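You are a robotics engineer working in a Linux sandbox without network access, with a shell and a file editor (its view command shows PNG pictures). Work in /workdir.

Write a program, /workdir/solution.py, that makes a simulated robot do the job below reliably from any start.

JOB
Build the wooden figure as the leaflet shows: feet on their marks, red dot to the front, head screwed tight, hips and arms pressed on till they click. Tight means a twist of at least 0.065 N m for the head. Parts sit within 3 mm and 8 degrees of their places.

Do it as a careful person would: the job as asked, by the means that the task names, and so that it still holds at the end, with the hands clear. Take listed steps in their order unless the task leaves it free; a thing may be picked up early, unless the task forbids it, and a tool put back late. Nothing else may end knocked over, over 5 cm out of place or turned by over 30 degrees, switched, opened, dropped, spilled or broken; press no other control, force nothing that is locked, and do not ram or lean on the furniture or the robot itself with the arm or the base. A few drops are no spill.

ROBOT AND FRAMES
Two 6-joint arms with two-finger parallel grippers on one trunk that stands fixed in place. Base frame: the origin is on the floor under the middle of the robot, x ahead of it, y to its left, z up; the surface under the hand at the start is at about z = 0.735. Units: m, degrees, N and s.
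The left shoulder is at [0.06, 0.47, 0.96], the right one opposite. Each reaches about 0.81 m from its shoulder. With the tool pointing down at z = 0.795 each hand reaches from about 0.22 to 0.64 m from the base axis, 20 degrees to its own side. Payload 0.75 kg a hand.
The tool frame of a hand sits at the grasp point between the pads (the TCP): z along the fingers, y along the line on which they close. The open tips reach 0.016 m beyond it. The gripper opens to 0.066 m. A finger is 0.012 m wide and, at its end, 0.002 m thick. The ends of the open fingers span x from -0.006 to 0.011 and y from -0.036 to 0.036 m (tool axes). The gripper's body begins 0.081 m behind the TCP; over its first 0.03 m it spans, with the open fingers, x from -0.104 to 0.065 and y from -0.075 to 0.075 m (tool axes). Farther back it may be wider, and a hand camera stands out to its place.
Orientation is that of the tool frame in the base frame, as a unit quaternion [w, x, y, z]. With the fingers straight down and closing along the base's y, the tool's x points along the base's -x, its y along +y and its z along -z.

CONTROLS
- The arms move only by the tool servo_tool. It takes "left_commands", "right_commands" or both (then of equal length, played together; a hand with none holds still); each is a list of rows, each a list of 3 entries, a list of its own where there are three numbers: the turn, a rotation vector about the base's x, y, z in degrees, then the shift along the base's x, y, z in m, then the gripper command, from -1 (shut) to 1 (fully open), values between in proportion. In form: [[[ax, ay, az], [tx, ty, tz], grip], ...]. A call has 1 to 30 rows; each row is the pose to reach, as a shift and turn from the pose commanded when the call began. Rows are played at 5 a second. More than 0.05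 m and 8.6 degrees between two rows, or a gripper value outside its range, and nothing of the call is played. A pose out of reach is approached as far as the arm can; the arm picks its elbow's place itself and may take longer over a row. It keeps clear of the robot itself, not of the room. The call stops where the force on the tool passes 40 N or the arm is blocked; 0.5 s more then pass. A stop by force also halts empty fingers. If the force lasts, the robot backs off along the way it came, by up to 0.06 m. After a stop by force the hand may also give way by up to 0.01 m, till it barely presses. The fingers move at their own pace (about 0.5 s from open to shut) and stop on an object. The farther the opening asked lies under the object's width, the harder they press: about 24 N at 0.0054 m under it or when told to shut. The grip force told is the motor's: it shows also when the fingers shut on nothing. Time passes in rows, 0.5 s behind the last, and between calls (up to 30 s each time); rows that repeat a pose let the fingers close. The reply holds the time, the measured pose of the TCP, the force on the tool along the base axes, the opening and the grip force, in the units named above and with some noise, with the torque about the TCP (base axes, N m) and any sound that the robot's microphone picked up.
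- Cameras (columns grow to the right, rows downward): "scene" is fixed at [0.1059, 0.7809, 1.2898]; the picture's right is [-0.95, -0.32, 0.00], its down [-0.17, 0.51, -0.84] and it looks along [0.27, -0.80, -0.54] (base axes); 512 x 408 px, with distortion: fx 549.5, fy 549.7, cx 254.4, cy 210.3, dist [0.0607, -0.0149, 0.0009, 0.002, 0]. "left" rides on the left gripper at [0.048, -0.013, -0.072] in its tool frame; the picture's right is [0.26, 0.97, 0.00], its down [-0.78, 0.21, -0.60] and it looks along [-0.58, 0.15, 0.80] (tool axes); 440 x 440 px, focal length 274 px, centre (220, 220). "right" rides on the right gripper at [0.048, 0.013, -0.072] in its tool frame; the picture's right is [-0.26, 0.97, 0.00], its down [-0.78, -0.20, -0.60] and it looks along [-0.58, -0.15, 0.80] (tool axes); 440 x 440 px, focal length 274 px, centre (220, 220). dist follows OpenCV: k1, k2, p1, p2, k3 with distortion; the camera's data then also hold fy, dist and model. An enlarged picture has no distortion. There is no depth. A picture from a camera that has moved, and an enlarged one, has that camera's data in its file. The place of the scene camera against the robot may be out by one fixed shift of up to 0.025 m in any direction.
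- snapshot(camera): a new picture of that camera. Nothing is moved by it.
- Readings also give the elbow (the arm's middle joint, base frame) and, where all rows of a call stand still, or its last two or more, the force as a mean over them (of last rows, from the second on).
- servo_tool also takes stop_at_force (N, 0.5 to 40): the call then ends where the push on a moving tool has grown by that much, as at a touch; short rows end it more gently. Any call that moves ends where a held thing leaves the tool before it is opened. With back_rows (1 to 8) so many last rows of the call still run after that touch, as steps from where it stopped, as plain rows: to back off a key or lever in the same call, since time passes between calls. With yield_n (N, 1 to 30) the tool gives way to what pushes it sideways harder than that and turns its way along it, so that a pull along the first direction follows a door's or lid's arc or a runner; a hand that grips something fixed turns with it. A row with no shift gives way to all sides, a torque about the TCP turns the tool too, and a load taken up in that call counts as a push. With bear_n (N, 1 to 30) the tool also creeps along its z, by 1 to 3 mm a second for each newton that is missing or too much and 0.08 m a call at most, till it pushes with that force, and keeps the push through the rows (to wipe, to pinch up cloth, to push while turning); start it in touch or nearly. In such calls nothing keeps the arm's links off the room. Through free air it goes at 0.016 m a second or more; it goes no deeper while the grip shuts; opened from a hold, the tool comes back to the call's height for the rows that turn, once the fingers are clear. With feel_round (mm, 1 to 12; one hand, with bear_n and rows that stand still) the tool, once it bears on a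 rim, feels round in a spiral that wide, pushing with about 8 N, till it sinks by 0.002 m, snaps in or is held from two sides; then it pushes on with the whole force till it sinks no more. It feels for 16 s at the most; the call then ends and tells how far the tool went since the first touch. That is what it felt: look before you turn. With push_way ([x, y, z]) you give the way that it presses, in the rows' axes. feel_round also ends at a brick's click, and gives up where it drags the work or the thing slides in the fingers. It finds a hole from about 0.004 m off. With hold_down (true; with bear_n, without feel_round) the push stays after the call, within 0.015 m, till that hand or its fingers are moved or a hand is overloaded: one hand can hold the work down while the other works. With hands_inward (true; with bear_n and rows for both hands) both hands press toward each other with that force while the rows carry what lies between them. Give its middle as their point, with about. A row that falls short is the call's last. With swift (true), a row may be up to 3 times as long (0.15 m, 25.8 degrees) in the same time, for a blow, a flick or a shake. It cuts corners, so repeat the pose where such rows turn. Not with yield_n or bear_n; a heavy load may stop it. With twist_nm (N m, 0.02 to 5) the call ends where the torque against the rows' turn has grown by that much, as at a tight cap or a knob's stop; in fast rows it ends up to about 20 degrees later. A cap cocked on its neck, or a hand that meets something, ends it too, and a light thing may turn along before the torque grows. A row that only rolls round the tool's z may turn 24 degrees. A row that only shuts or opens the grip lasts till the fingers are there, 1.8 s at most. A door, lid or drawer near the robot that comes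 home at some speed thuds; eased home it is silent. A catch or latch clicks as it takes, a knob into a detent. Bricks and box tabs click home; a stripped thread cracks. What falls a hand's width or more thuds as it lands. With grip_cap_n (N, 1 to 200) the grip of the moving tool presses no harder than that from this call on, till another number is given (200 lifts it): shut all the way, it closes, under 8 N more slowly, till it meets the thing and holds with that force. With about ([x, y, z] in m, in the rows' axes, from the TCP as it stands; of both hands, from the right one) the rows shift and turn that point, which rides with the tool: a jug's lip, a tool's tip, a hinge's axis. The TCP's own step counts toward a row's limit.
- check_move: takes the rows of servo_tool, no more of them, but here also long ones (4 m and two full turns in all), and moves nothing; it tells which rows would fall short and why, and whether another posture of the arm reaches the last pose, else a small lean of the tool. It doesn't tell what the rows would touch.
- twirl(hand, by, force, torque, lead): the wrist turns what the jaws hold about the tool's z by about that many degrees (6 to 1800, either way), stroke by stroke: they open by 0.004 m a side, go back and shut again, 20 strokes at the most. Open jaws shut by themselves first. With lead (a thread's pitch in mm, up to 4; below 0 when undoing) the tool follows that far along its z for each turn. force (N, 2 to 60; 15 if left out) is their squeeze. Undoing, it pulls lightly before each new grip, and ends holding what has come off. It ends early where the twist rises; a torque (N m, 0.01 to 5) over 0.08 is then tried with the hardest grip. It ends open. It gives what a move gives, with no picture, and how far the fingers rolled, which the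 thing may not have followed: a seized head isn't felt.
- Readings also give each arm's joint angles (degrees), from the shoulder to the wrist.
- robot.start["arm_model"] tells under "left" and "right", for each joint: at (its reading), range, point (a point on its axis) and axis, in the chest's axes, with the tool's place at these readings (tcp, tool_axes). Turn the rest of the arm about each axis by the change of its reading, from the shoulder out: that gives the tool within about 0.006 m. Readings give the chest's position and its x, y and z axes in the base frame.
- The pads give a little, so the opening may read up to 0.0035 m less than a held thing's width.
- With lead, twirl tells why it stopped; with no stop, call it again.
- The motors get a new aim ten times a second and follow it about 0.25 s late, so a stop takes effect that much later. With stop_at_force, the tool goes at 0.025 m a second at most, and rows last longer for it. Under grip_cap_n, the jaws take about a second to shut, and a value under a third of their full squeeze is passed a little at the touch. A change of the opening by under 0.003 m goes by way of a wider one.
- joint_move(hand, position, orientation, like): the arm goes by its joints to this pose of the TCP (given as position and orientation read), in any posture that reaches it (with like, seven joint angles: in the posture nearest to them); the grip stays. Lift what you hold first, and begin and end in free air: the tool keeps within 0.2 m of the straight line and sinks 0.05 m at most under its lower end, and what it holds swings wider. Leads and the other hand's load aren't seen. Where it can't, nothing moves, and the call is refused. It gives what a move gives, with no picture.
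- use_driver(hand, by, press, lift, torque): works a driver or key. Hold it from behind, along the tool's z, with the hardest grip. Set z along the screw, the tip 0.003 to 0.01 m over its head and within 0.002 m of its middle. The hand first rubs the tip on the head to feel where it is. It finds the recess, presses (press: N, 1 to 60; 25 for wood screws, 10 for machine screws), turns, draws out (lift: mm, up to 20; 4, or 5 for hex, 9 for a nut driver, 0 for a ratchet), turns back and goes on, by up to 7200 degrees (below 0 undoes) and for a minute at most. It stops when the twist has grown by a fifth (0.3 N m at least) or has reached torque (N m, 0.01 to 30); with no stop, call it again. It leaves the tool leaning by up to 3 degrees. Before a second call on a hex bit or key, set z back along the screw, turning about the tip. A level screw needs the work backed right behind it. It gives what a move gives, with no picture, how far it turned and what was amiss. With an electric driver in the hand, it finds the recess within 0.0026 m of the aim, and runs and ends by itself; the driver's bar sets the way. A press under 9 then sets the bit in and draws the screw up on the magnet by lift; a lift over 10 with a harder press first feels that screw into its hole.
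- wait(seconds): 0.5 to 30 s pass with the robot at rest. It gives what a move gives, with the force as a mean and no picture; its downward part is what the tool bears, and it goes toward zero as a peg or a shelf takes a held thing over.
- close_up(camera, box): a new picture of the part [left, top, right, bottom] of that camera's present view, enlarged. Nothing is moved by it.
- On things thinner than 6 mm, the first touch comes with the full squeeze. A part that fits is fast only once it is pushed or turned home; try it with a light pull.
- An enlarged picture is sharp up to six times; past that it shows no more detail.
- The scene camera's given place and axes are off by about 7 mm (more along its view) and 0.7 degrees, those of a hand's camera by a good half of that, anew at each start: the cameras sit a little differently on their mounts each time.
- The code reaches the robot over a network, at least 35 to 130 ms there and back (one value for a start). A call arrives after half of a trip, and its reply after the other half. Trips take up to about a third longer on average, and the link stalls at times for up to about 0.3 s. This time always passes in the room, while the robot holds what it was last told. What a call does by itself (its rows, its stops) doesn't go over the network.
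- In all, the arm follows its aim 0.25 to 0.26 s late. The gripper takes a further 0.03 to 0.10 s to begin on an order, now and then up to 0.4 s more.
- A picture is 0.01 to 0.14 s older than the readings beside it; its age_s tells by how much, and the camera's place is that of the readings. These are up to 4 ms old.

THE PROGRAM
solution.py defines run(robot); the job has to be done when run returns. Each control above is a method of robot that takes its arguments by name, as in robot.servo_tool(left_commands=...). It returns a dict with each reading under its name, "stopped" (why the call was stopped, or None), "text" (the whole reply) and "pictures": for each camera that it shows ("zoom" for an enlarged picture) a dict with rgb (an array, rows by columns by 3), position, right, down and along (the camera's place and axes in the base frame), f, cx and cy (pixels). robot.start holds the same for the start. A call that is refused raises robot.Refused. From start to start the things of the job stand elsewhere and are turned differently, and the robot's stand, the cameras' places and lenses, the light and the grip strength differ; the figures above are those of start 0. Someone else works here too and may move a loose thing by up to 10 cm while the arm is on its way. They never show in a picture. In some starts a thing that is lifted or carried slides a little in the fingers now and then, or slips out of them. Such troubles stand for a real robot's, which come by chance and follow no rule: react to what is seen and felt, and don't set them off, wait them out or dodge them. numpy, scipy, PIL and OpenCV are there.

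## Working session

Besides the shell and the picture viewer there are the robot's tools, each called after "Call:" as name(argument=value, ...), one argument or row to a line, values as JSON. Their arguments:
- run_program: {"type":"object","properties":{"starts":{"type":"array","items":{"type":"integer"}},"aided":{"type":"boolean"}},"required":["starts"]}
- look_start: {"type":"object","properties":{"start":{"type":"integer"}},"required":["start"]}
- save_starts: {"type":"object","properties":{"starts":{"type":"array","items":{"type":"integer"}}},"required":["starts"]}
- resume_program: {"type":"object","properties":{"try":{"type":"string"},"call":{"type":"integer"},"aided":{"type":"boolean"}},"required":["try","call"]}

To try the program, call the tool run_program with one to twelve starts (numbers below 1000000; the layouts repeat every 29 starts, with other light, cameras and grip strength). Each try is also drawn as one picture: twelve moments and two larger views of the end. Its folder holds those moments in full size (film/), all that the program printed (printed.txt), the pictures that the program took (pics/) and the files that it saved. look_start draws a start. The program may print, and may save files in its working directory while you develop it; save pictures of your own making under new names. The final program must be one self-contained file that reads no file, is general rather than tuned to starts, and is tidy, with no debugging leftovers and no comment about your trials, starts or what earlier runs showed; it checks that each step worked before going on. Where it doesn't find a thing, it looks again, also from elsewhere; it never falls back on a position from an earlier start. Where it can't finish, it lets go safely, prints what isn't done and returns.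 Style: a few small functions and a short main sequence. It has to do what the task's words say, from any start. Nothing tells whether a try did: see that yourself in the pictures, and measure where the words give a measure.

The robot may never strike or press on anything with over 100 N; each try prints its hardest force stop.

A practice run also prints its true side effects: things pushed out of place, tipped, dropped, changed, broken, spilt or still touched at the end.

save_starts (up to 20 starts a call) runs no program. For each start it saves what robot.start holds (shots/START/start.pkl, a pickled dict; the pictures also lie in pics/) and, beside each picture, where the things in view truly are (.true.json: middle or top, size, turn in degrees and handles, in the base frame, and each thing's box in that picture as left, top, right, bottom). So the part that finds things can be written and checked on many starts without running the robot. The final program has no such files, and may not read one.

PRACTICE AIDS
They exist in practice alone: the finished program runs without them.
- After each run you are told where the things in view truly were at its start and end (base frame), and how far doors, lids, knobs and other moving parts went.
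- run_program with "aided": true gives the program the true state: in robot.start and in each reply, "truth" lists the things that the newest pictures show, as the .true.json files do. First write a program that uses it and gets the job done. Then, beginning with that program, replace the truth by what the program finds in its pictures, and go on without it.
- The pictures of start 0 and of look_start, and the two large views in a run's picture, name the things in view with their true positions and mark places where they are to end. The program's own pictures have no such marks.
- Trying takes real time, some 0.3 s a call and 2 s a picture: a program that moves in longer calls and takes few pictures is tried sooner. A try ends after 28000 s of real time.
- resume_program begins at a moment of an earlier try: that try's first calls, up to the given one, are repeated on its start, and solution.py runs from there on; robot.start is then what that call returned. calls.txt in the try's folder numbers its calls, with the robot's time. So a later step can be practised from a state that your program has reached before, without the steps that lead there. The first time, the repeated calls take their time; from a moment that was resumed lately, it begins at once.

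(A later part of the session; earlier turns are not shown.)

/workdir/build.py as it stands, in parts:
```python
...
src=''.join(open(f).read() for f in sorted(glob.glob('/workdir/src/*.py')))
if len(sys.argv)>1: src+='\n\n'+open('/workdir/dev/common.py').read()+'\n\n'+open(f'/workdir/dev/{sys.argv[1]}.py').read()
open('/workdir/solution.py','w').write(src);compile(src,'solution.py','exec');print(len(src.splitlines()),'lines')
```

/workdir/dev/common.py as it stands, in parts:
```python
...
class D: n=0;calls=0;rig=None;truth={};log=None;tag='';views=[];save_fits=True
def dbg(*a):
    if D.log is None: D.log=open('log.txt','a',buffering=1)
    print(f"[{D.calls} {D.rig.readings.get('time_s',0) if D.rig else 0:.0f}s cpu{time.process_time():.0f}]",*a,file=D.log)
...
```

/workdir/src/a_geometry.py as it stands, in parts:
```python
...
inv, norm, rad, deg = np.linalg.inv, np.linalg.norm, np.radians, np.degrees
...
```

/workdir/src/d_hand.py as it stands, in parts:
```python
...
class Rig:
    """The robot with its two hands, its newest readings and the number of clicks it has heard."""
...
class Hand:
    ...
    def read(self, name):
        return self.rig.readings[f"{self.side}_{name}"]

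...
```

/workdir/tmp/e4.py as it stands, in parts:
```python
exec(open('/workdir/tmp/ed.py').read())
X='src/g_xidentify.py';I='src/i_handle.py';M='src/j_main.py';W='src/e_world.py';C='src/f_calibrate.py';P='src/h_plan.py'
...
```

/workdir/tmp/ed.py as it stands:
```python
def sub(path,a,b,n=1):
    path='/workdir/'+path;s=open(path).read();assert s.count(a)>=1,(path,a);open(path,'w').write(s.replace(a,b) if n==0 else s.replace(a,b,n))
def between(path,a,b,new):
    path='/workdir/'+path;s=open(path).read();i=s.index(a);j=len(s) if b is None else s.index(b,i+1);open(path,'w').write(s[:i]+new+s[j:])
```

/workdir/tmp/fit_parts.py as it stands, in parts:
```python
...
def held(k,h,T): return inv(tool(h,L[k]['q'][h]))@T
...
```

```bash
cd /workdir; for r in 21 23 15; do echo == $r; grep -n -E "TROUBLE|force" runs/025_start$r/log.txt | cut -c1-330; done; cat src/d_hand.py
```

```text
== 21
17:[200 221s cpu42]     servo_tool {} stopped in row 4 (left hand): the force on the tool passed its limit at 40 N (the readings are from after the stop); the commanded pose is now the measured one stopped in row 4 (left hand): the force on the tool passed its limit at 40 N (the readings are from after the stop); the commanded p
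18:[201 224s cpu42]     servo_tool {} stopped in row 13 (left hand): the force on the tool passed its limit at 40 N (the readings are from after the stop); the commanded pose is now the measured one stopped in row 13 (left hand): the force on the tool passed its limit at 40 N (the readings are from after the stop); the commanded
19:[201 224s cpu42] TROUBLE the left hand was stopped: stopped in row 13 (left hand): the force on the tool passed its limit at 40 N (the readings are from after the stop); the commanded pose is now the measured one ['move_over', 'set_down', 'travel', 'play', 'play'] TRUE base[0.454, 0.025] y-133.0 
20:[207 231s cpu42]     servo_tool {} stopped in row 2 (left hand): the force on the tool passed its limit at 40 N (the readings are from after the stop); the commanded pose is now the measured one stopped in row 2 (left hand): the force on the tool passed its limit at 40 N (the readings are from after the stop); the commanded p
21:[208 232s cpu42] TROUBLE the left hand did not get to its place ['shift_base', 'empty_hands', 'put_away', 'set_down', 'travel'] TRUE base[0.472, 0.002] y-135.0 
39:[294 370s cpu50]     servo_tool {} stopped in row 5 (left hand): the force on the tool passed its limit at 40 N (the readings are from after the stop); the commanded pose is now the measured one stopped in row 5 (left hand): the force on the tool passed its limit at 40 N (the readings are from after the stop); the commanded p
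40:[295 372s cpu50]     servo_tool {} stopped in row 12 (left hand): the force on the tool passed its limit at 40 N (the readings are from after the stop); the commanded pose is now the measured one stopped in row 12 (left hand): the force on the tool passed its limit at 40 N (the readings are from after the stop); the commanded
41:[295 372s cpu50] TROUBLE the left hand was stopped: stopped in row 12 (left hand): the force on the tool passed its limit at 40 N (the readings are from after the stop); the commanded pose is now the measured one ['move_over', 'set_down', 'travel', 'play', 'play'] TRUE base[0.455, 0.022] y-135.0 
42:[301 379s cpu50]     servo_tool {} stopped in row 2 (left hand): the force on the tool passed its limit at 40 N (the readings are from after the stop); the commanded pose is now the measured one stopped in row 2 (left hand): the force on the tool passed its limit at 40 N (the readings are from after the stop); the commanded p
43:[302 380s cpu50] TROUBLE the left hand did not get to its place ['shift_base', 'empty_hands', 'put_away', 'set_down', 'travel'] TRUE base[0.471, 0.003] y-135.0 
61:[387 509s cpu58]     servo_tool {} stopped in row 4 (left hand): the force on the tool passed its limit at 40 N (the readings are from after the stop); the commanded pose is now the measured one stopped in row 4 (left hand): the force on the tool passed its limit at 40 N (the readings are from after the stop); the commanded p
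62:[388 512s cpu58]     servo_tool {} stopped in row 13 (left hand): the force on the tool passed its limit at 40 N (the readings are from after the stop); the commanded pose is now the measured one stopped in row 13 (left hand): the force on the tool passed its limit at 40 N (the readings are from after the stop); the commanded
63:[388 512s cpu58] TROUBLE the left hand was stopped: stopped in row 13 (left hand): the force on the tool passed its limit at 40 N (the readings are from after the stop); the commanded pose is now the measured one ['move_over', 'set_down', 'travel', 'play', 'play'] TRUE base[0.446, 0.023] y-133.0 
== 23
10:[180 209s cpu30]     servo_tool {} stopped in row 3 (left hand): the force on the tool passed its limit at 40 N (the readings are from after the stop); the commanded pose is now the measured one stopped in row 3 (left hand): the force on the tool passed its limit at 40 N (the readings are from after the stop); the commanded p
11:[183 213s cpu30]     servo_tool {} stopped in row 3 (left hand): the force on the tool passed its limit at 40 N (the readings are from after the stop); the commanded pose is now the measured one stopped in row 3 (left hand): the force on the tool passed its limit at 40 N (the readings are from after the stop); the commanded p
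12:[185 216s cpu30] TROUBLE the left hand did not get to its place ['build', 'shift_base', 'move_over', 'set_down', 'travel'] TRUE base[0.332, -0.056] y-91.0 
13:[187 218s cpu30]     servo_tool {} stopped in row 3 (left hand): the force on the tool passed its limit at 40 N (the readings are from after the stop); the commanded pose is now the measured one stopped in row 3 (left hand): the force on the tool passed its limit at 40 N (the readings are from after the stop); the commanded p
34:[298 386s cpu39]     servo_tool {} stopped in row 3 (left hand): the force on the tool passed its limit at 40 N (the readings are from after the stop); the commanded pose is now the measured one stopped in row 3 (left hand): the force on the tool passed its limit at 40 N (the readings are from after the stop); the commanded p
35:[301 390s cpu39]     servo_tool {} stopped in row 3 (left hand): the force on the tool passed its limit at 40 N (the readings are from after the stop); the commanded pose is now the measured one stopped in row 3 (left hand): the force on the tool passed its limit at 40 N (the readings are from after the stop); the commanded p
36:[303 392s cpu39] TROUBLE the left hand did not get to its place ['build', 'shift_base', 'move_over', 'set_down', 'travel'] TRUE base[0.335, -0.055] y-90.0 
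37:[305 395s cpu39]     servo_tool {} stopped in row 3 (left hand): the force on the tool passed its limit at 40 N (the readings are from after the stop); the commanded pose is now the measured one stopped in row 3 (left hand): the force on the tool passed its limit at 40 N (the readings are from after the stop); the commanded p
62:[428 554s cpu49]     servo_tool {} stopped in row 10 (left hand): the force on the tool passed its limit at 40 N (the readings are from after the stop); the commanded pose is now the measured one stopped in row 10 (left hand): the force on the tool passed its limit at 40 N (the readings are from after the stop); the commanded
63:[431 557s cpu50]     servo_tool {} stopped in row 3 (left hand): the force on the tool passed its limit at 40 N (the readings are from after the stop); the commanded pose is now the measured one stopped in row 3 (left hand): the force on the tool passed its limit at 40 N (the readings are from after the stop); the commanded p
64:[434 562s cpu50]     servo_tool {} stopped in row 3 (left hand): the force on the tool passed its limit at 40 N (the readings are from after the stop); the commanded pose is now the measured one stopped in row 3 (left hand): the force on the tool passed its limit at 40 N (the readings are from after the stop); the commanded p
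65:[435 563s cpu50] TROUBLE the left hand did not get to its place ['build', 'shift_base', 'move_over', 'set_down', 'travel'] TRUE base[0.331, -0.055] y-90.0 
66:[438 567s cpu50]     servo_tool {} stopped in row 3 (left hand): the force on the tool passed its limit at 40 N (the readings are from after the stop); the commanded pose is now the measured one stopped in row 3 (left hand): the force on the tool passed its limit at 40 N (the readings are from after the stop); the commanded p
67:[442 572s cpu50]     servo_tool {} stopped in row 3 (left hand): the force on the tool passed its limit at 40 N (the readings are from after the stop); the commanded pose is now the measured one stopped in row 3 (left hand): the force on the tool passed its limit at 40 N (the readings are from after the stop); the commanded p
68:[443 573s cpu50] TROUBLE the left hand did not get to its place ['shift_base', 'empty_hands', 'put_away', 'set_down', 'travel'] TRUE base[0.379, -0.016] y-94.0 
== 15
10:[169 200s cpu37]     servo_tool {} stopped in row 11 (left hand): the force on the tool passed its limit at 40 N (the readings are from after the stop); the commanded pose is now the measured one stopped in row 11 (left hand): the force on the tool passed its limit at 40 N (the readings are from after the stop); the commanded
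11:[171 206s cpu37]     servo_tool {} stopped in row 2 (left hand): the force on the tool passed its limit at 40 N (the readings are from after the stop); the commanded pose is now the measured one stopped in row 2 (left hand): the force on the tool passed its limit at 40 N (the readings are from after the stop); the commanded p
12:[171 206s cpu37] TROUBLE the left hand was stopped: stopped in row 2 (left hand): the force on the tool passed its limit at 40 N (the readings are from after the stop); the commanded pose is now the measured one ['move_over', 'set_down', 'travel', 'play', 'play'] TRUE base[0.354, 0.043] y-79.0 
13:[177 216s cpu37]     servo_tool {} stopped in row 2 (left hand): the force on the tool passed its limit at 40 N (the readings are from after the stop); the commanded pose is now the measured one stopped in row 2 (left hand): the force on the tool passed its limit at 40 N (the readings are from after the stop); the commanded p
14:[178 218s cpu37] TROUBLE the left hand did not get to its place ['shift_base', 'empty_hands', 'put_away', 'set_down', 'travel'] TRUE base[0.43, -0.026] y5.0 
44:[313 400s cpu54]     servo_tool {} stopped in row 20 (left hand): the force on the tool passed its limit at 40 N (the readings are from after the stop); the commanded pose is now the measured one stopped in row 20 (left hand): the force on the tool passed its limit at 40 N (the readings are from after the stop); the commanded
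143:[568 709s cpu68] TROUBLE there is no way to bring the waist to the figure ['keep_trying', 'build', 'build', 'carry_out', 'fetch'] TRUE base[0.391, 0.094] y-91.0 shi(-12,9,28 y1 t0) thi(13,0,84 y96 t0) shi(13,9,28 y1 t0) thi(-13,-0,84 y-95 t0) hip(-0,0,164 y-2 t0)
187:[714 904s cpu83] TROUBLE the chest is not where it was ['carry_out', 'fetch', 'move_over', 'pick', 'grasp'] TRUE base[0.391, 0.094] y-91.0 shi(-12,9,28 y1 t0) thi(13,0,84 y96 t0) shi(13,9,28 y1 t0) thi(-13,-0,84 y-95 t0) wai(1,0,147 y-92 t0) hip(-0,0,164 y-2 t0)


# ---------------------------------------------------------------- the robot

FULL_OPENING = 0.066
BACKLASH = rad([0.15, 0.65, 0.3, 0.05, 0.05, 0.05])
PLAIN_FINGERS = [untraced(finger) for finger in FINGERS]


class Trouble(Exception):
    """A step has not worked, but another attempt may."""


class Rig:
    """The robot with its two hands, its newest readings and the number of clicks it has heard."""

    def __init__(self, robot):
        self.robot, self.readings, self.clicks = robot, dict(robot.start), 0
        self.hands = [Hand(self, side) for side in SIDE]

    def call(self, control, **arguments):
        try:
            reply = getattr(self.robot, control)(**arguments)
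        except self.robot.Refused as refusal:
            raise Trouble(f"{control} was refused: {refusal}")
        self.readings.update(reply)
        self.clicks += bool(re.search("heard:.*(snap|click)", reply["text"]))
        return reply


class Hand:
    """One arm. Poses are true ones: the readings corrected by the calibration."""

    def __init__(self, rig, side):
        self.rig, self.side = rig, side
        self.offsets, self.stand, self.mount = np.zeros(6), np.eye(4), camera_mount(side)
        self.cast, self.lag, self.grip = np.array([0.1, 0.0]), np.zeros(6), 1.0
        self.held, self.hold, self.command = None, None, self.reading

    def read(self, name):
        return self.rig.readings[f"{self.side}_{name}"]

    @property
    def other(self):
        return self.rig.hands[self is self.rig.hands[0]]

    @property
    def opening(self):
        return self.read("grip_width")

    @property
    def reading(self):
        T = shift(*self.read("position"))
        T[:3, :3] = Rotation.from_quat(np.roll(self.read("orientation"), -1)).as_matrix()
        return T

    @property
    def q(self):
        return joints(self.side, self.reading)[0]

    @property
    def tool(self):
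        return self.tool_at(self.q)

    def tool_at(self, q):
        return self.stand @ links(self.side, q + self.offsets)[2]

    def solve(self, T):
        return joints(self.side, inv(self.stand) @ T, self.offsets)

    def rows(self, aims):
        """Rows of servo_tool that lead from the present joint angles through the aims."""
        lead = wrap(joints(self.side, self.command)[0] - self.q)
        return [gap(self.command, T) for T in links(self.side, np.asarray(aims) + lead)[2]]

    def servo(self, rows, **options):
        commands = [[deg(row[:3]).tolist(), row[3:].tolist(), self.grip] for row in rows]
        reply = self.rig.call("servo_tool", **{self.side + "_commands": commands}, **options)
        cut_short = reply["stopped"] or "out of reach" in reply["text"]
        self.command = self.reading if cut_short else nudge(self.command, rows[-1])
        return reply

    def take_command(self):
        """Commands the pose that is read, so that the commanded pose is known from here on."""
        self.command = self.reading
        self.rig.call("joint_move", hand=self.side, position=list(self.read("position")),
                      orientation=list(self.read("orientation")), like=list(self.read("joint angles")))

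    def roll(self, angle, step, **options):
        """Turns the last joint alone by the angle, so many degrees a row."""
        angles = np.linspace(0, angle, int(abs(angle) / rad(step)) + 2)[1:]
        return self.servo([np.r_[self.command[:3, 2] * a, 0, 0, 0] for a in np.r_[angles, angle, angle]], **options)

    def spaced(self, corners, step, angle):
        """Joint angles along straight joint moves through the corners, in steps of limited size."""
        path = []
        for a, b in itertools.pairwise(corners):
            T = links(self.side, np.linspace(a, b, 7))[2]
            far = norm(np.diff(T[:, :3, 3], axis=0), axis=1).max() * 6 / step
            wide = max(norm(turn_of(T[1:] @ inv(T[:-1])), axis=1).max() * 6, abs(b - a).max() / 1.5) / rad(angle)
            path += list(np.linspace(a, b, int(max(far, wide)) + 2)[1:])

    def play(self, path, touching=False, slow=False):
        """Follows joint angles, leading each joint by the play that its friction causes.

        Friction alone can trip the force limit of a stretched arm, so a path in free air goes on once more, slowly.
        """
        while len(path):
            start, lag, aims = self.q, self.lag, [self.q]
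            for q, step in zip(path[:24], np.diff(np.vstack([start, path[:24]]), axis=0)):
                lag = np.clip(lag + 5 * step, -BACKLASH, BACKLASH)
                aims.append(q + lag - self.lag)
            aims = self.spaced(aims, 0.046, 8)[:29]
            stopped = self.servo(self.rows(np.vstack([aims, aims[-1]])))["stopped"]
            self.lag = self.lag + aims[-1] - self.q
            if stopped or not touching:
                self.lag = np.clip(self.lag, -BACKLASH, BACKLASH)
            if stopped and (touching or slow or "force" not in stopped):
                raise Trouble(f"the {self.side} hand was stopped: {stopped}")
            if stopped:
                rest = path[norm(path[:24] - self.q, axis=1).argmin():]
                return self.play(self.spaced([self.q, *rest], 0.008, 2), slow=True)
            path = path[24:]

    def line(self, goal, step=0.012, touching=False):
        """Moves the tool straight to a pose."""
        start = self.tool
        way = gap(start, goal)
        count = int(max(norm(way[3:]) / step, norm(way[:3]) / (8 * step))) + 1
        path, room = self.solve(np.array([nudge(start, way * k / count) for k in range(1, count + 1)]))
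        if room.min() < -rad(4) or abs(np.diff(np.vstack([self.q, path]), axis=0)).max() > 1:
            raise Trouble(f"the {self.side} hand cannot reach that far")
        self.play(path, touching)

    def settle(self, goal, within=0.001, attempts=4):
        """Repeats small corrections till the tool rests near the pose; gives the distance that is left."""
        for attempt in range(attempts + 1):
            miss = gap(self.tool, goal)
            miss = np.hypot(norm(miss[3:]), 0.05 * norm(miss[:3]))
            if miss < within or attempt == attempts:
                return miss
            self.line(goal)

    def open_to(self, width, **options):
        self.grip = float(np.clip(2 * width / FULL_OPENING - 1, -1, 1))
        self.servo(np.zeros((4, 6)), **options)

    def gripper(self, T, fingers=PLAIN_FINGERS):
        """The (shape, pose) of the fingers of this hand with its tool at T."""
        return [(shape, T @ shift(0, s * self.opening / 2, 0)) for shape, s in zip(fingers, (1, -1))]

    def look(self, point=None, radius=0.0):
        """A picture of the whole view, or one enlarged to the ball of that radius about a point."""
        if point is None:
            reply = self.rig.call("snapshot", camera=self.side)
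        else:
            X = apply(inv(self.tool @ self.mount), point)
            half = float(np.clip(274 * radius / max(X[2], 0.01), 37, 220))
            u, v = np.clip(220 + 274 * X[:2] / max(X[2], 0.01), half, 440 - half).tolist()
            reply = self.rig.call("close_up", camera=self.side, box=[u - half, v - half, u + half, v + half])
        picture = next(iter(reply["pictures"].values()))
        camera = self.tool @ self.mount
        if point is None:
            self.cast = colour_cast(picture["rgb"])
        other = self.other.gripper(self.other.tool, FINGERS) + [(GRIPPER_BODY, self.other.tool)]
        return View(picture, camera, self.cast, self.gripper(inv(self.mount)), other)

    def aimed(self, point, turns, distance, dip=0.0):
        """Tool poses with the given turns whose camera sees the point so many degrees off the fingertips."""
        sight = np.stack([0 * dip, -np.sin(rad(dip)), np.cos(rad(dip))], -1) * np.asarray(distance)[..., None]
        return placed(turns, point - (turns[..., :3, :3] @ apply(self.mount, sight)[..., None])[..., 0])
```

```bash
cd /workdir && cut -c1-250 runs/025_start23/log.txt | head -16; sed -n 170,190p runs/025_start23/calls.txt | cut -c1-400; ls runs/025_start23 runs/025_start23/film; cut -c1-250 runs/025_start21/log.txt | head -22
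```

```text
[37 60s cpu6] CHECKPOINT survey 37
[162 160s cpu10] toe_turn 0
[162 160s cpu27] toe_turn 0
[162 160s cpu27] adopt spots 14 missing [] odd []
[162 160s cpu29] CHECKPOINT shift 162
[162 160s cpu29] best_of base left score 4.58 at [ 0.38 -0.02  0.81] lean 20->20 goal [ 0.33 -0.06  0.76]
[168 194s cpu29] refind base 0.87 [ 0.04 -0.03  0.08 -0.17 -0.56  0.02]
[171 197s cpu29] refind base 0.87 [-0.05 -0.02  0.15 -0.11  0.2   0.02]
[177 204s cpu29] grasp base width 29.5/29.6 hold err [ 0.28 -0.27 -0.16 -2.75  0.   -2.29] skew 0
[180 209s cpu30]     servo_tool {} stopped in row 3 (left hand): the force on the tool passed its limit at 40 N (the readings are from after the stop); the commanded pose is now the measured one stopped in row 3 (left hand): the force on the tool pas
[183 213s cpu30]     servo_tool {} stopped in row 3 (left hand): the force on the tool passed its limit at 40 N (the readings are from after the stop); the commanded pose is now the measured one stopped in row 3 (left hand): the force on the tool pas
[185 216s cpu30] TROUBLE the left hand did not get to its place ['build', 'shift_base', 'move_over', 'set_down', 'travel'] TRUE base[0.332, -0.056] y-91.0 
[187 218s cpu30]     servo_tool {} stopped in row 3 (left hand): the force on the tool passed its limit at 40 N (the readings are from after the stop); the commanded pose is now the measured one stopped in row 3 (left hand): the force on the tool pas
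[196 231s cpu30] set_down at [ 0.38 -0.02  0.76] miss
[196 231s cpu30] CHECKPOINT clear 196
[198 235s cpu30] find_base left [ 0.2   0.1  -4.64 -2.2   0.09  1.82]
170 196.7 s servo_tool
171 196.8 s close_up
172 198.0 s servo_tool
173 199.0 s servo_tool
174 199.9 s servo_tool
175 200.9 s servo_tool
176 201.9 s servo_tool
177 203.5 s servo_tool
178 205.1 s servo_tool
179 207.9 s servo_tool
180 208.9 s servo_tool
181 210.5 s servo_tool
182 211.7 s servo_tool
183 213.0 s servo_tool
184 214.4 s servo_tool
185 215.6 s servo_tool
186 216.8 s servo_tool
187 217.9 s servo_tool
188 220.4 s servo_tool
189 221.6 s servo_tool
190 222.6 s servo_tool
runs/025_start23:
calls.txt
ck_0037_survey.pkl
ck_0162_shift.pkl
ck_0196_clear.pkl
ck_0215_survey.pkl
ck_0285_shift.pkl
ck_0312_clear.pkl
ck_0331_survey.pkl
ck_0416_shift.pkl
dbg
film
film.png
log.txt
pics
printed.txt
solution.py
survey_0162.pkl

runs/025_start23/film:
00_0s.png
01_29s.png
02_56s.png
03_87s.png
04_116s.png
05_150s.png
06_197s.png
07_250s.png
08_316s.png
09_394s.png
10_491s.png
11_578s.png
[37 55s cpu6] CHECKPOINT survey 37
[162 140s cpu12] toe_turn 0
[162 140s cpu26] toe_turn 5
[162 140s cpu30] toe_turn 5
[162 140s cpu35] adopt spots 14 missing [] odd []
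[162 140s cpu37] CHECKPOINT shift 162
[162 140s cpu41] best_of waving arm left score 4.42 at [ 0.32 -0.06  0.74] lean 12->12 goal [0.41 0.14 0.74]
[168 182s cpu41] refind waving arm 0.82 [ 0.07 -0.03  0.3  -0.02  0.09  0.22]
[171 184s cpu41] refind waving arm 0.82 [ 0.06 -0.03  0.23  0.17  0.21  0.19]
[177 191s cpu41] grasp waving arm width 10.6/13.8 hold err [ 0.05 -0.1  -0.23  1.46  0.   -0.87] skew 0
[185 204s cpu41] set_down at [0.41 0.14 0.74] miss
[186 204s cpu42] refind waving arm 0.83 [ 0.08  0.01 -0.14  0.09 -0.59  0.25]
[186 204s cpu42] best_of base left score 4.58 at [ 0.48 -0.01  0.81] lean 20->20 goal [ 0.32 -0.04  0.76]
[190 210s cpu42] refind base 0.85 [ 0.08  0.    0.17  0.4   0.1  -0.13]
[192 211s cpu42] refind base 0.87 [-0.01  0.1   0.05 -0.14 -0.1   0.2 ]
[198 218s cpu42] grasp base width 29.5/29.6 hold err [-0.11 -0.08 -0.09 -0.55  0.    0.13] skew 0
[200 221s cpu42]     servo_tool {} stopped in row 4 (left hand): the force on the tool passed its limit at 40 N (the readings are from after the stop); the commanded pose is now the measured one stopped in row 4 (left hand): the force on the tool pas
[201 224s cpu42]     servo_tool {} stopped in row 13 (left hand): the force on the tool passed its limit at 40 N (the readings are from after the stop); the commanded pose is now the measured one stopped in row 13 (left hand): the force on the tool p
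[201 224s cpu42] TROUBLE the left hand was stopped: stopped in row 13 (left hand): the force on the tool passed its limit at 40 N (the readings are from after the stop); the commanded pose is now the measured one ['move_over', 'set_down', 'travel', '
[207 231s cpu42]     servo_tool {} stopped in row 2 (left hand): the force on the tool passed its limit at 40 N (the readings are from after the stop); the commanded pose is now the measured one stopped in row 2 (left hand): the force on the tool pas
[208 232s cpu42] TROUBLE the left hand did not get to its place ['shift_base', 'empty_hands', 'put_away', 'set_down', 'travel'] TRUE base[0.472, 0.002] y-135.0 
[211 237s cpu43] CHECKPOINT clear 211
```

View /workdir/runs/025_start23/film.png

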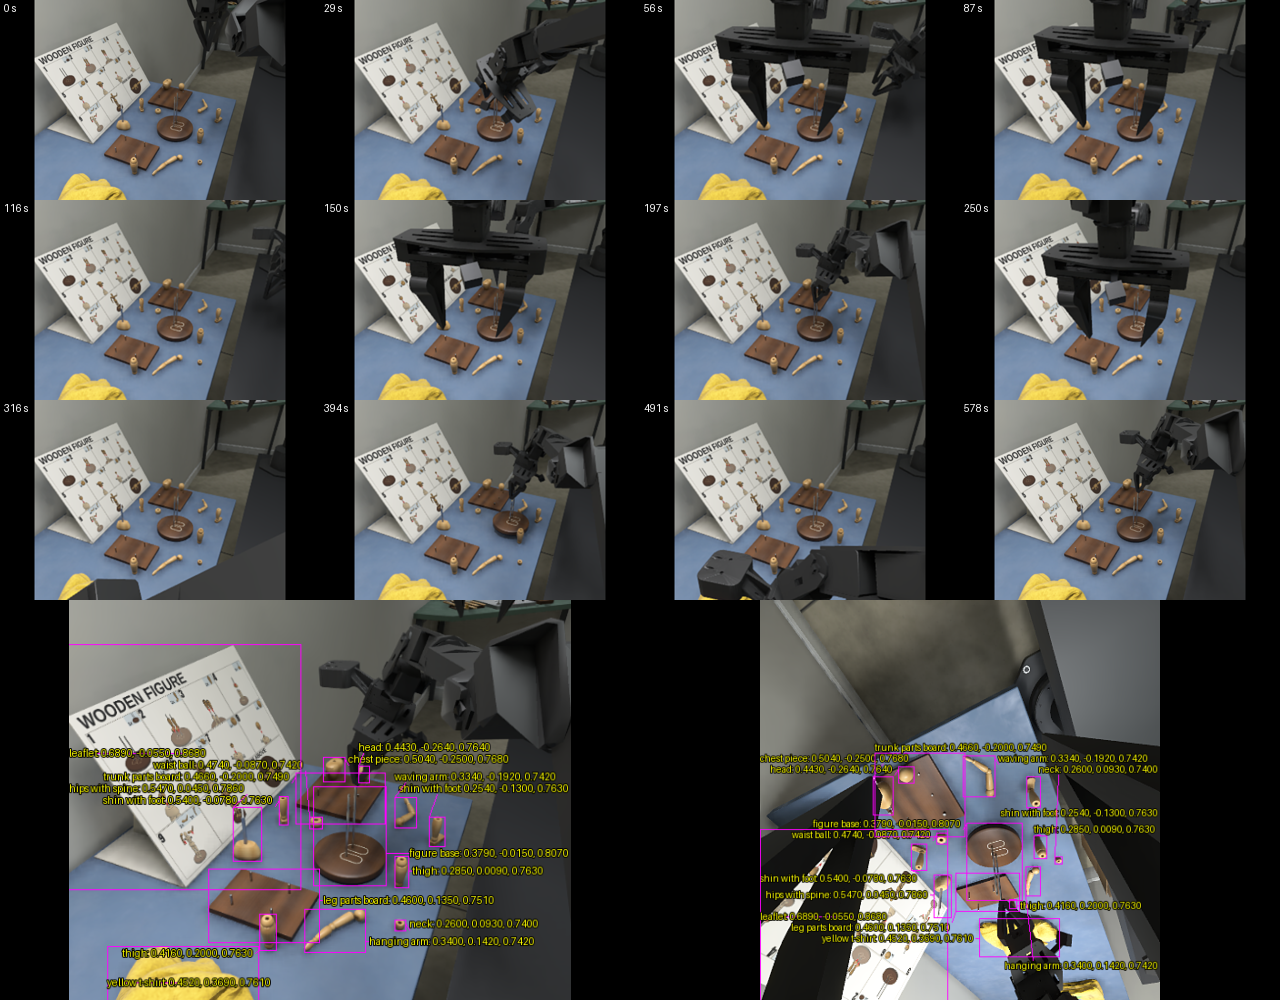

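```bash
cd /workdir && sed -n 60,142p src/a_geometry.py; ls dev; grep -c "passed its limit" runs/02[1-5]_*/log.txt | grep -v ":0"
```

```text
    T[:3, :3] = cv2.Rodrigues(np.array(x[:3], float))[0]
    return T


def turn_of(T):
    return Rotation.from_matrix(T[..., :3, :3]).as_rotvec()


def nudge(T, x):
    """T turned about its own origin and shifted, both along the parent's axes."""
    moved = twist(x) @ T
    moved[:3, 3] = T[:3, 3] + x[3:6]
    return moved


def backed(T, distance):
    """Tool poses drawn back along the fingers."""
    return T @ shift(0, 0, -distance)


def gap(A, B):
    """The nudge that takes pose A to pose B."""
    return np.r_[turn_of(B @ inv(A)), B[:3, 3] - A[:3, 3]]


def apply(T, points):
    return points @ np.swapaxes(T[..., :3, :3], -1, -2) + (T[..., None, :3, 3] if T.ndim > 2 else T[:3, 3])


def unit(v):
    return v / np.maximum(norm(v, axis=-1, keepdims=True), 1e-12)


def heading(v):
    return np.arctan2(v[1], v[0])


def wrap(angle):
    return (angle + np.pi) % (2 * np.pi) - np.pi


def grid(*axes):
    return np.array(list(itertools.product(*axes)), float).T


def tool_turn(azimuth, lean, roll=0.0):
    """Fingers pointing down, then leant towards the azimuth and rolled (degrees)."""
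    return spin(2, rad(azimuth)) @ spin(1, rad(180 - lean)) @ spin(2, rad(roll))


def shoulder(side):
    return np.array([0.06, -0.47 * SIDE[side], 0.96])


def links(side, q):
    """Poses of the elbow, the wrist and the tool at the joint angles q (... x 6)."""
    elbow = shift(*shoulder(side)) @ spin(2, q[..., 0]) @ spin(1, q[..., 1]) @ shift(*UPPER_ARM)
    wrist = elbow @ spin(1, q[..., 2]) @ shift(0, 0, FOREARM) @ spin(2, q[..., 3])
    return elbow, wrist, wrist @ spin(1, q[..., 4]) @ spin(2, q[..., 5]) @ shift(0, 0, WRIST)


def joints(side, T, offsets=0.0):
    """Joint angles for tool poses, and by how much they clear the limits (below 0: out of reach)."""
    w = T[..., :3, 3] - WRIST * T[..., :3, 2] - shoulder(side)
    upper, kink = norm(UPPER_ARM), np.arctan2(UPPER_ARM[0], UPPER_ARM[2])
    c = ((w * w).sum(-1) - upper**2 - FOREARM**2) / (2 * upper * FOREARM)
    bend = np.arccos(np.clip(c, -1, 1))
    yaw = np.arctan2(w[..., 1], w[..., 0])
    pitch = np.arctan2(np.hypot(w[..., 0], w[..., 1]), w[..., 2]) - kink
    pitch = pitch - np.arctan2(FOREARM * np.sin(bend), upper + FOREARM * np.cos(bend))
    M = spin(1, -pitch - bend - kink) @ spin(2, -yaw) @ T
    q = np.stack([yaw, pitch, bend + kink, np.arctan2(M[..., 1, 2], M[..., 0, 2]),
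                  np.arccos(np.clip(M[..., 2, 2], -1, 1)), np.arctan2(M[..., 2, 1], -M[..., 2, 0])], -1) - offsets
    room = np.minimum(q - JOINT_LOW, JOINT_HIGH - q).min(-1)
    return q, np.minimum(np.minimum(room, q[..., 4] - rad(10)), (0.985 - c) * 3)


def camera_mount(side):
    s = SIDE[side]
    u, _, v = np.linalg.svd([[-0.2558 * s, -0.7763, -0.5762], [0.9667, -0.2054 * s, -0.1525 * s], [0, -0.596, 0.803]])
    T = shift(0.0482, 0.0128 * s, -0.0726)
    T[:3, :3] = u @ v
    return T
a1.py
cal.py
common.py
full.py
h1.py
h2.py
h3.py
sv.py
runs/021_start13/log.txt:2
runs/022_start18/log.txt:2
runs/022_start5/log.txt:2
runs/024_start15/log.txt:1
runs/025_start15/log.txt:5
runs/025_start21/log.txt:11
runs/025_start23/log.txt:11
```

```bash
cd /workdir && sed -n 1,25p src/a_geometry.py; cat dev/full.py; cat build.py; python3 - <<'E'
exec(open('tmp/ed.py').read())
sub('dev/common.py',"    return r\nRig.call=call","""    if control=='servo_tool':
        if not hasattr(D,'moves'): D.moves=open('moves.txt','a',buffering=1)
        for h in self.hands:
            if h.side+'_commands' in k: print(D.calls,h.side,len(k[h.side+'_commands']),int(bool(r['stopped'])),h.held.name.replace(' ','_') if h.held else '-',*np.round(deg(h.q),2),*h.read('contact_force'),*h.read('moment'),*h.read('position'),file=D.moves)
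    return r
Rig.call=call""")
E
cat > dev/fr.py <<'E'
def shift_base_test(world,hands):
    try: _sb(world,hands)
    except Trouble as e: dbg('T',e)
    raise Cap
_sb=shift_base;shift_base=shift_base_test
E
python3 build.py fr
```

```text
"""Builds the wooden figure with two soft arms, guided by the two hand cameras."""
import itertools
import re
from collections import namedtuple
from contextlib import suppress
from functools import cache, cached_property, partial

import cv2
import numpy as np
from scipy import ndimage
from scipy.optimize import least_squares
from scipy.spatial import ConvexHull, cKDTree
from scipy.spatial.transform import Rotation

cv2.setNumThreads(1)
RANDOM = np.random.default_rng(0)
inv, norm, rad, deg = np.linalg.inv, np.linalg.norm, np.radians, np.degrees

# ---------------------------------------------------------------- geometry

TABLE, BOARD, DISC = 0.735, 0.747, 0.7555
STAND = (0.177, 0.826)
UP = np.array([0.0, 0.0, 1.0])
SIDE = {"left": -1, "right": 1}
JOINT_LOW, JOINT_HIGH = rad([-175, -104, 2, -175, -105, -175]), rad([175, 70, 170, 175, 126, 175])
import glob,sys
src=''.join(open(f).read() for f in sorted(glob.glob('/workdir/src/*.py')))
if len(sys.argv)>1: src+='\n\n'+open('/workdir/dev/common.py').read()+'\n\n'+open(f'/workdir/dev/{sys.argv[1]}.py').read()
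open('/workdir/solution.py','w').write(src);compile(src,'solution.py','exec');print(len(src.splitlines()),'lines')
2372 lines
```

Call:
resume_program(
  try="025_start23",
  call=162,
  aided=true,
)

```text
start 23: the program ran to its end; ended at 212 s after 34 calls; force stops 4, the hardest at 40 N; side effects: none; picture: runs/026_start23/film.png
truly, at the start (base frame, m): figure base middle [0.38, -0.018, 0.807], turned -88.0 degrees; shin with foot middle [0.254, -0.13, 0.763], turned -22.0 degrees; thigh middle [0.416, 0.2, 0.763], turned -64.0 degrees; shin with foot middle [0.54, -0.078, 0.763], turned 37.0 degrees; thigh middle [0.285, 0.009, 0.763], turned 62.0 degrees; waist ball middle [0.474, -0.087, 0.742], turned -92.0 degrees; chest piece middle [0.504, -0.25, 0.768], turned 80.0 degrees; neck middle [0.26, 0.093, 0.74], turned 174.0 degrees; hips with spine middle [0.547, 0.045, 0.786], turned 15.0 degrees; head middle [0.443, -0.264, 0.764], turned 102.0 degrees; hanging arm middle [0.34, 0.142, 0.742], turned 167.0 degrees; waving arm middle [0.334, -0.192, 0.742], turned -115.0 degrees; trunk parts board middle [0.466, -0.2, 0.749], turned -91.0 degrees; leg parts board middle [0.46, 0.135, 0.751], turned -90.0 degrees
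truly, at the end (base frame, m): figure base middle [0.383, -0.021, 0.807], turned -89.0 degrees; shin with foot middle [0.254, -0.13, 0.763], turned -22.0 degrees; thigh middle [0.416, 0.2, 0.763], turned -64.0 degrees; shin with foot middle [0.54, -0.078, 0.763], turned 37.0 degrees; thigh middle [0.285, 0.009, 0.763], turned 62.0 degrees; waist ball middle [0.474, -0.087, 0.742], turned -92.0 degrees; chest piece middle [0.504, -0.25, 0.768], turned 80.0 degrees; neck middle [0.26, 0.093, 0.74], turned 174.0 degrees; hips with spine middle [0.547, 0.045, 0.786], turned 15.0 degrees; head middle [0.443, -0.264, 0.764], turned 102.0 degrees; hanging arm middle [0.34, 0.142, 0.742], turned 167.0 degrees; waving arm middle [0.334, -0.192, 0.742], turned -115.0 degrees; leg parts board middle [0.46, 0.135, 0.751], turned -90.0 degrees; trunk parts board middle [0.466, -0.2, 0.749], turned -91.0 degrees; leaflet middle [0.689, -0.055, 0.868], turned -90.0 degrees; yellow t-shirt middle [0.452, 0.369, 0.761], its own corners (two of the hem, then the upper outer ends) [[0.47, 0.361, 0.736], [0.436, 0.419, 0.736], [0.414, 0.456, 0.74], [0.519, 0.296, 0.736]], the middle of its top edge [0.452, 0.484, 0.736], 24% lying open
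CAPPED
```

```bash
cd /workdir && cat runs/026_start23/moves.txt | awk '{printf "%s %s rows%s st%s %s q[%s %s %s %s %s %s] F[%s %s %s] M[%s %s %s] p[%s %s %s]\n",$1,$2,$3,$4,$5,$6,$7,$8,$9,$10,$11,$12,$13,$14,$15,$16,$17,$18,$19,$20}'; sed -n 25,28p src/a_geometry.py
```

```text
163 right rows22 st0 - q[27.96 -20.97 106.19 0.18 95.04 -49.69] F[4.2 1.9 2.8] M[-0.04 0.22 -0.04] p[0.2772 -0.354 1.0867]
164 left rows4 st0 - q[-27.97 -20.87 107.19 2.42 94.74 49.45] F[0.4 -0.1 -0.4] M[-0.09 -0.09 -0.04] p[0.2798 0.3628 1.0813]
165 left rows20 st0 - q[-64.46 44.82 55.58 19.53 72.98 -71.58] F[-4.2 10.9 0.3] M[0.1 0.11 0.05] p[0.365 -0.0201 0.8891]
166 left rows2 st0 - q[-63.93 44.75 55.73 19.49 72.45 -71.49] F[3.7 -6.5 -0.7] M[0.1 -0.04 0.05] p[0.3698 -0.0186 0.8892]
167 left rows2 st0 - q[-63.97 44.72 55.79 19.39 72.47 -71.52] F[4.2 -9.3 -1.5] M[-0.16 -0.1 -0.07] p[0.369 -0.0187 0.889]
168 left rows2 st0 - q[-64.15 43.89 56.13 19.58 72.6 -71.87] F[6.8 -14.0 -0.3] M[0.1 0.18 0.04] p[0.3677 -0.0186 0.8956]
170 left rows3 st0 - q[-63.57 44.98 56.27 19.75 70.85 -71.83] F[0.5 0.5 2.3] M[0.12 0.15 0.05] p[0.3744 -0.0192 0.8847]
171 left rows2 st0 - q[-63.67 45.78 55.99 19.78 70.95 -72.36] F[-3.4 8.1 -0.4] M[0.01 -0.07 -0.03] p[0.3735 -0.0195 0.8782]
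173 left rows3 st0 - q[-63.03 46.94 56.63 19.88 68.92 -72.28] F[0.5 -1.0 3.3] M[0.22 0.02 0.04] p[0.3796 -0.0183 0.8638]
174 left rows2 st0 - q[-63.01 46.99 56.88 19.76 68.55 -72.22] F[-0.4 -1.3 2.4] M[0.18 0.04 0.06] p[0.3793 -0.0185 0.8619]
175 left rows4 st0 - q[-63.09 47.01 56.95 20.05 68.52 -72.41] F[-0.3 1.4 3.9] M[-0.08 0.13 0.13] p[0.3793 -0.0184 0.8616]
176 left rows5 st0 base q[-63.08 46.99 54.8 19.3 72.32 -70.72] F[1.1 -3.8 -9.7] M[-0.17 -0.17 -0.05] p[0.377 -0.0154 0.8717]
177 left rows9 st0 base q[-69.03 52.49 46.06 19.19 76.71 -72.82] F[13.8 -36.4 -9.1] M[0.04 0.15 0.0] p[0.3304 -0.0571 0.8625]
178 left rows3 st1 base q[-69.07 52.36 46.41 19.45 76.47 -73.1] F[-2.4 6.1 0.5] M[-0.23 -0.17 -0.1] p[0.3307 -0.0567 0.8623]
179 left rows5 st0 base q[-69.03 52.32 46.38 19.21 76.64 -73.21] F[2.1 -6.2 -8.0] M[0.0 -0.08 -0.02] p[0.3302 -0.0564 0.8626]
180 left rows3 st0 base q[-68.99 52.28 46.35 19.32 76.56 -72.73] F[6.9 -19.0 -11.5] M[0.04 0.1 0.02] p[0.331 -0.0565 0.8632]
181 left rows3 st1 base q[-68.75 52.14 46.44 19.42 76.18 -72.79] F[-1.9 6.5 -4.3] M[-0.15 -0.12 -0.07] p[0.3339 -0.0564 0.8644]
182 left rows5 st0 base q[-68.97 52.25 46.34 19.24 76.41 -72.83] F[3.9 -10.8 -6.6] M[-0.03 0.1 -0.01] p[0.3312 -0.0571 0.8636]
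183 left rows3 st0 base q[-68.97 52.19 46.67 19.53 76.22 -73.08] F[4.3 -12.6 -11.9] M[-0.16 0.06 -0.02] p[0.3318 -0.0563 0.8628]
184 left rows3 st0 base q[-68.98 52.1 45.37 19.53 77.49 -72.63] F[9.6 -26.0 -11.4] M[0.11 -0.04 0.02] p[0.3324 -0.0571 0.8705]
185 left rows4 st1 base q[-68.11 51.91 47.18 19.42 76.72 -72.38] F[-4.8 14.3 -5.6] M[-0.16 -0.14 -0.05] p[0.3382 -0.0491 0.8626]
186 left rows10 st0 base q[-63.44 48.1 54.63 19.44 71.23 -71.68] F[6.1 -14.3 -7.1] M[0.12 0.07 0.05] p[0.3752 -0.0198 0.8619]
187 left rows3 st0 base q[-63.08 47.88 54.47 19.53 71.89 -71.17] F[6.5 -14.3 -12.0] M[-0.17 0.0 -0.05] p[0.3782 -0.0165 0.8649]
188 left rows3 st0 base q[-63.1 47.78 54.85 19.69 71.32 -71.15] F[15.1 -29.8 -16.2] M[-0.04 0.07 0.01] p[0.3785 -0.017 0.8642]
189 left rows3 st1 base q[-63.2 47.72 55.09 19.54 71.05 -71.63] F[-1.2 3.9 -3.5] M[-0.11 -0.1 -0.03] p[0.3771 -0.0177 0.8633]
190 left rows5 st0 base q[-63.07 47.79 54.31 19.68 71.94 -71.16] F[3.9 -7.1 -7.5] M[0.14 0.04 0.05] p[0.379 -0.0169 0.8668]
191 left rows3 st0 base q[-63.09 47.05 54.15 19.62 71.88 -71.37] F[6.8 -12.8 -7.7] M[0.21 0.04 0.04] p[0.3796 -0.0189 0.8751]
192 left rows2 st0 base q[-63.01 46.44 56.92 19.52 68.89 -71.66] F[8.1 -15.9 -6.3] M[0.11 0.13 0.04] p[0.3785 -0.0183 0.8668]
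193 left rows2 st0 base q[-63.15 46.44 57.29 20.19 68.45 -72.38] F[-0.2 1.2 -6.6] M[-0.18 0.04 -0.06] p[0.379 -0.0183 0.8657]
194 left rows4 st0 base q[-63.21 46.46 57.02 20.35 68.51 -73.01] F[-3.8 5.7 -4.8] M[0.13 0.14 0.03] p[0.3794 -0.0193 0.8671]
195 left rows4 st0 - q[-63.18 46.46 56.54 20.41 68.55 -72.91] F[-2.2 4.6 -1.3] M[-0.03 0.07 0.0] p[0.3808 -0.0208 0.8699]
196 left rows5 st0 - q[-64.8 42.64 55.08 20.34 73.59 -72.72] F[0.3 -1.6 -3.8] M[-0.15 -0.15 -0.06] p[0.3655 -0.0229 0.9145]
JOINT_LOW, JOINT_HIGH = rad([-175, -104, 2, -175, -105, -175]), rad([175, 70, 170, 175, 126, 175])
UPPER_ARM, FOREARM, WRIST = np.array([0.0595, 0.0, 0.3]), 0.3, 0.1997
```

```bash
cd /workdir && for r in 021_start13 022_start18 022_start5 025_start15; do echo == $r; grep -B3 -A1 "passed its limit" runs/$r/log.txt | cut -c1-170; done; grep -h "best_of base" runs/02[1-5]*/log.txt | cut -c1-150
```

```text
== 021_start13
[192 249s cpu52] refind base 0.67 [ 0.02  0.15  0.57 -0.18 -0.01 -0.06]
[195 251s cpu52] refind base 0.69 [ 0.07 -0.03 -0.15 -0.01  0.07 -0.11]
[202 260s cpu52] pick base width 29.6/29.6 hold err [ 0.22 -0.38 -0.34 -2.36  0.   -0.97]
[203 262s cpu53]     servo_tool {} stopped in row 5 (left hand): the force on the tool passed its limit at 40 N (the readings are from after the stop); the commanded pose
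[203 262s cpu53] TROUBLE the left hand was stopped: stopped in row 5 (left hand): the force on the tool passed its limit at 40 N (the readings are from after the stop); t
[203 262s cpu53] CHECKPOINT clear 203
== 022_start18
[780 1120s cpu118] refind hanging arm 0.72 [-0.01 -0.01 -0.54  1.21 -1.91  0.01]
[782 1121s cpu118] refind hanging arm 0.67 [-0.03 -0.   -0.05 -0.09  0.03  0.07]
[786 1127s cpu118] pick hanging arm width 10.5/13.8 hold err [-0.11 -0.24 -0.14 -0.07  0.   -0.63]
[793 1134s cpu118]     servo_tool {} stopped in row 1 (left hand): the force on the tool passed its limit at 40 N (the readings are from after the stop); the commanded po
[794 1136s cpu118] set_down at [0.28 0.2  0.74] miss
--
[1384 2273s cpu440] refind hanging arm 0.68 [ 0.02  0.01 -0.03 -0.5  -1.98  0.02]
[1386 2274s cpu440] refind hanging arm 0.69 [ 0.01  0.01 -0.23  0.16  0.17  0.09]
[1390 2279s cpu440] pick hanging arm width 10.5/13.8 hold err [ 0.01 -0.08  0.37 -1.    0.   -0.95]
[1395 2289s cpu440]     servo_tool {} stopped in row 1 (left hand): the force on the tool passed its limit at 40 N (the readings are from after the stop); the commanded p
[1396 2290s cpu440] set_down at [0.26 0.24 0.74] miss
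== 022_start5
[980 1506s cpu229] refind hanging arm 0.53 [ -0.08   0.11 -20.12  -1.6    8.73   0.13]
[983 1508s cpu230] refind hanging arm 0.64 [-0.01  0.02 -0.8   0.25  0.25  0.  ]
[989 1516s cpu230] pick hanging arm width 10.7/13.8 hold err [ 0.08  0.22 -0.08  0.6   0.   -0.36]
[994 1524s cpu230]     servo_tool {} stopped in row 1 (left hand): the force on the tool passed its limit at 40 N (the readings are from after the stop); the commanded po
[995 1526s cpu230] set_down at [0.26 0.24 0.74] miss
--
[1020 1598s cpu269] refind hanging arm 0.66 [  0.07   0.03 -19.33   7.66  -6.02   0.01]
[1023 1601s cpu269] refind hanging arm 0.75 [ 0.07 -0.   -0.9   0.29 -1.    0.12]
[1030 1610s cpu269] pick hanging arm width 10.7/13.8 hold err [-0.13  0.27 -0.    0.54  0.   -1.39]
[1038 1625s cpu270]     servo_tool {} stopped in row 1 (left hand): the force on the tool passed its limit at 40 N (the readings are from after the stop); the commanded p
[1039 1626s cpu270] set_down at [0.24 0.28 0.74] miss
== 025_start15
[161 189s cpu37] refind base 0.8 [ 0.   -0.09  0.59  0.41  0.12  0.24]
[164 191s cpu37] refind base 0.78 [ 0.02 -0.02  0.06 -0.04 -0.36  0.23]
[167 195s cpu37] grasp base width 29.6/29.6 hold err [-0.19 -0.27 -0.05 -0.07  0.    0.24] skew 0
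[169 200s cpu37]     servo_tool {} stopped in row 11 (left hand): the force on the tool passed its limit at 40 N (the readings are from after the stop); the commanded pos
[171 206s cpu37]     servo_tool {} stopped in row 2 (left hand): the force on the tool passed its limit at 40 N (the readings are from after the stop); the commanded pose
[171 206s cpu37] TROUBLE the left hand was stopped: stopped in row 2 (left hand): the force on the tool passed its limit at 40 N (the readings are from after the stop); t
[177 216s cpu37]     servo_tool {} stopped in row 2 (left hand): the force on the tool passed its limit at 40 N (the readings are from after the stop); the commanded pose
[178 218s cpu37] TROUBLE the left hand did not get to its place ['shift_base', 'empty_hands', 'put_away', 'set_down', 'travel'] TRUE base[0.43, -0.026] y5.0 
--
[302 384s cpu54] refind base 0.77 [ 0.   -0.07  0.2   0.13  0.07  0.22]
[305 386s cpu54] refind base 0.84 [ 0.04 -0.06  0.19 -0.08 -0.28  0.19]
[311 394s cpu54] grasp base width 29.6/29.6 hold err [-0.19 -0.58 -0.25 -3.34  0.   -0.57] skew 0
[313 400s cpu54]     servo_tool {} stopped in row 20 (left hand): the force on the tool passed its limit at 40 N (the readings are from after the stop); the commanded pos
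[323 415s cpu54] set_down at [0.4  0.1  0.76] miss
[152 157s cpu42] best_of base left score 4.52 at [0.33 0.13 0.81] lean 20->20 goal [0.3  0.09 0.76]
[188 242s cpu52] best_of base left score 3.63 at [0.54 0.07 0.81] lean 30->30 goal [0.38 0.08 0.76]
[366 419s cpu87] best_of base left score 3.91 at [0.48 0.11 0.81] lean 20->20 goal [0.38 0.08 0.76]
[155 155s cpu39] best_of base left score 4.74 at [0.42 0.09 0.81] lean 20->20 goal [0.33 0.07 0.76]
[153 168s cpu45] best_of base left score 3.91 at [0.42 0.07 0.81] lean 20->20 goal [0.38 0.08 0.76]
[161 165s cpu42] best_of base left score 4.75 at [0.4  0.03 0.81] lean 20->20 goal [0.34 0.05 0.76]
[180 222s cpu44] best_of base left score 4.59 at [0.47 0.08 0.81] lean 20->20 goal [0.35 0.06 0.76]
[161 171s cpu48] best_of base left score 4.75 at [ 0.36 -0.03  0.81] lean 20->20 goal [ 0.34 -0.05  0.76]
[176 216s cpu45] best_of base left score 4.75 at [0.36 0.03 0.81] lean 20->20 goal [0.33 0.05 0.76]
[157 150s cpu46] best_of base left score 4.75 at [0.34 0.12 0.81] lean 20->20 goal [0.3  0.08 0.76]
[367 503s cpu103] best_of base left score 4.75 at [0.51 0.08 0.81] lean 20->20 goal [0.32 0.05 0.76]
[471 670s cpu121] best_of base left score 4.75 at [0.46 0.11 0.81] lean 20->20 goal [0.32 0.04 0.76]
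[578 822s cpu143] best_of base left score 4.75 at [0.46 0.11 0.81] lean 20->20 goal [0.32 0.05 0.76]
[666 970s cpu159] best_of base left score 4.75 at [0.46 0.11 0.81] lean 20->20 goal [0.32 0.04 0.76]
[753 1109s cpu174] best_of base left score 4.40 at [0.46 0.11 0.81] lean 20->20 goal [0.32 0.05 0.76]
[845 1246s cpu192] best_of base left score 4.40 at [0.46 0.11 0.81] lean 20->20 goal [0.31 0.04 0.76]
[933 1389s cpu210] best_of base left score 4.40 at [0.46 0.11 0.81] lean 20->20 goal [0.32 0.05 0.76]
[193 222s cpu54] best_of base left score 4.24 at [0.32 0.14 0.81] lean 20->20 goal [0.3  0.1  0.76]
[153 163s cpu41] best_of base left score 4.59 at [0.39 0.08 0.81] lean 20->20 goal [0.35 0.06 0.76]
[178 193s cpu26] best_of base left score 4.50 at [0.47 0.08 0.81] lean 20->20 goal [0.35 0.06 0.76]
[167 166s cpu33] best_of base right score 4.58 at [ 0.39 -0.02  0.81] lean 20->20 goal [ 0.34 -0.05  0.76]
[184 197s cpu35] best_of base left score 4.58 at [0.36 0.03 0.81] lean 20->20 goal [0.33 0.05 0.76]
[161 144s cpu29] best_of base left score 4.58 at [0.34 0.12 0.81] lean 20->20 goal [0.3  0.08 0.76]
[166 196s cpu30] best_of base left score 4.58 at [0.51 0.09 0.81] lean 20->20 goal [0.32 0.04 0.76]
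[160 159s cpu29] best_of base left score 4.07 at [0.32 0.14 0.81] lean 20->20 goal [0.3  0.1  0.76]
[175 198s cpu34] best_of base left score 4.43 at [0.39 0.08 0.81] lean 20->20 goal [0.35 0.06 0.76]
[155 157s cpu38] best_of base left score 2.97 at [0.28 0.13 0.81] lean 20->20 goal [0.28 0.13 0.76]
[170 214s cpu37] best_of base left score 4.58 at [0.38 0.04 0.81] lean 20->20 goal [0.34 0.05 0.76]
[239 323s cpu44] best_of base left score 4.58 at [0.4  0.06 0.81] lean 20->20 goal [0.34 0.05 0.76]
[154 156s cpu31] best_of base left score 4.43 at [0.4  0.03 0.81] lean 20->20 goal [0.35 0.06 0.76]
[175 207s cpu58] best_of base left score 3.54 at [ 0.44 -0.02  0.81] lean 20->20 goal [0.38 0.08 0.76]
[159 158s cpu30] best_of base left score 3.61 at [0.43 0.14 0.81] lean 20->20 goal [0.38 0.08 0.76]
[154 163s cpu29] best_of base left score 4.43 at [0.35 0.01 0.81] lean 20->20 goal [0.35 0.06 0.76]
[149 155s cpu32] best_of base left score 3.81 at [0.4  0.03 0.81] lean 20->20 goal [0.37 0.08 0.76]
[154 149s cpu37] best_of base left score 3.35 at [ 0.44 -0.02  0.81] lean 20->20 goal [0.38 0.1  0.76]
[296 374s cpu54] best_of base left score 3.13 at [ 0.44 -0.02  0.81] lean 20->20 goal [0.4  0.1  0.76]
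[186 204s cpu42] best_of base left score 4.58 at [ 0.48 -0.01  0.81] lean 20->20 goal [ 0.32 -0.04  0.76]
[279 343s cpu50] best_of base left score 4.58 at [ 0.48 -0.01  0.81] lean 20->20 goal [ 0.32 -0.04  0.76]
[373 485s cpu57] best_of base left score 4.58 at [ 0.47 -0.    0.81] lean 20->20 goal [ 0.32 -0.04  0.76]
[162 160s cpu29] best_of base left score 4.58 at [ 0.38 -0.02  0.81] lean 20->20 goal [ 0.33 -0.06  0.76]
[285 358s cpu39] best_of base left score 4.58 at [ 0.38 -0.02  0.81] lean 20->20 goal [ 0.33 -0.06  0.76]
[416 527s cpu49] best_of base left score 4.58 at [ 0.38 -0.02  0.81] lean 20->20 goal [ 0.33 -0.06  0.76]
[171 219s cpu36] best_of base right score 4.58 at [ 0.31 -0.02  0.81] lean 20->20 goal [ 0.32 -0.04  0.76]
[171 207s cpu44] best_of base left score 4.58 at [0.42 0.06 0.81] lean 20->20 goal [0.31 0.06 0.76]
[148 150s cpu29] best_of base right score 4.58 at [ 0.37 -0.03  0.81] lean 20->20 goal [ 0.32 -0.04  0.76]
```

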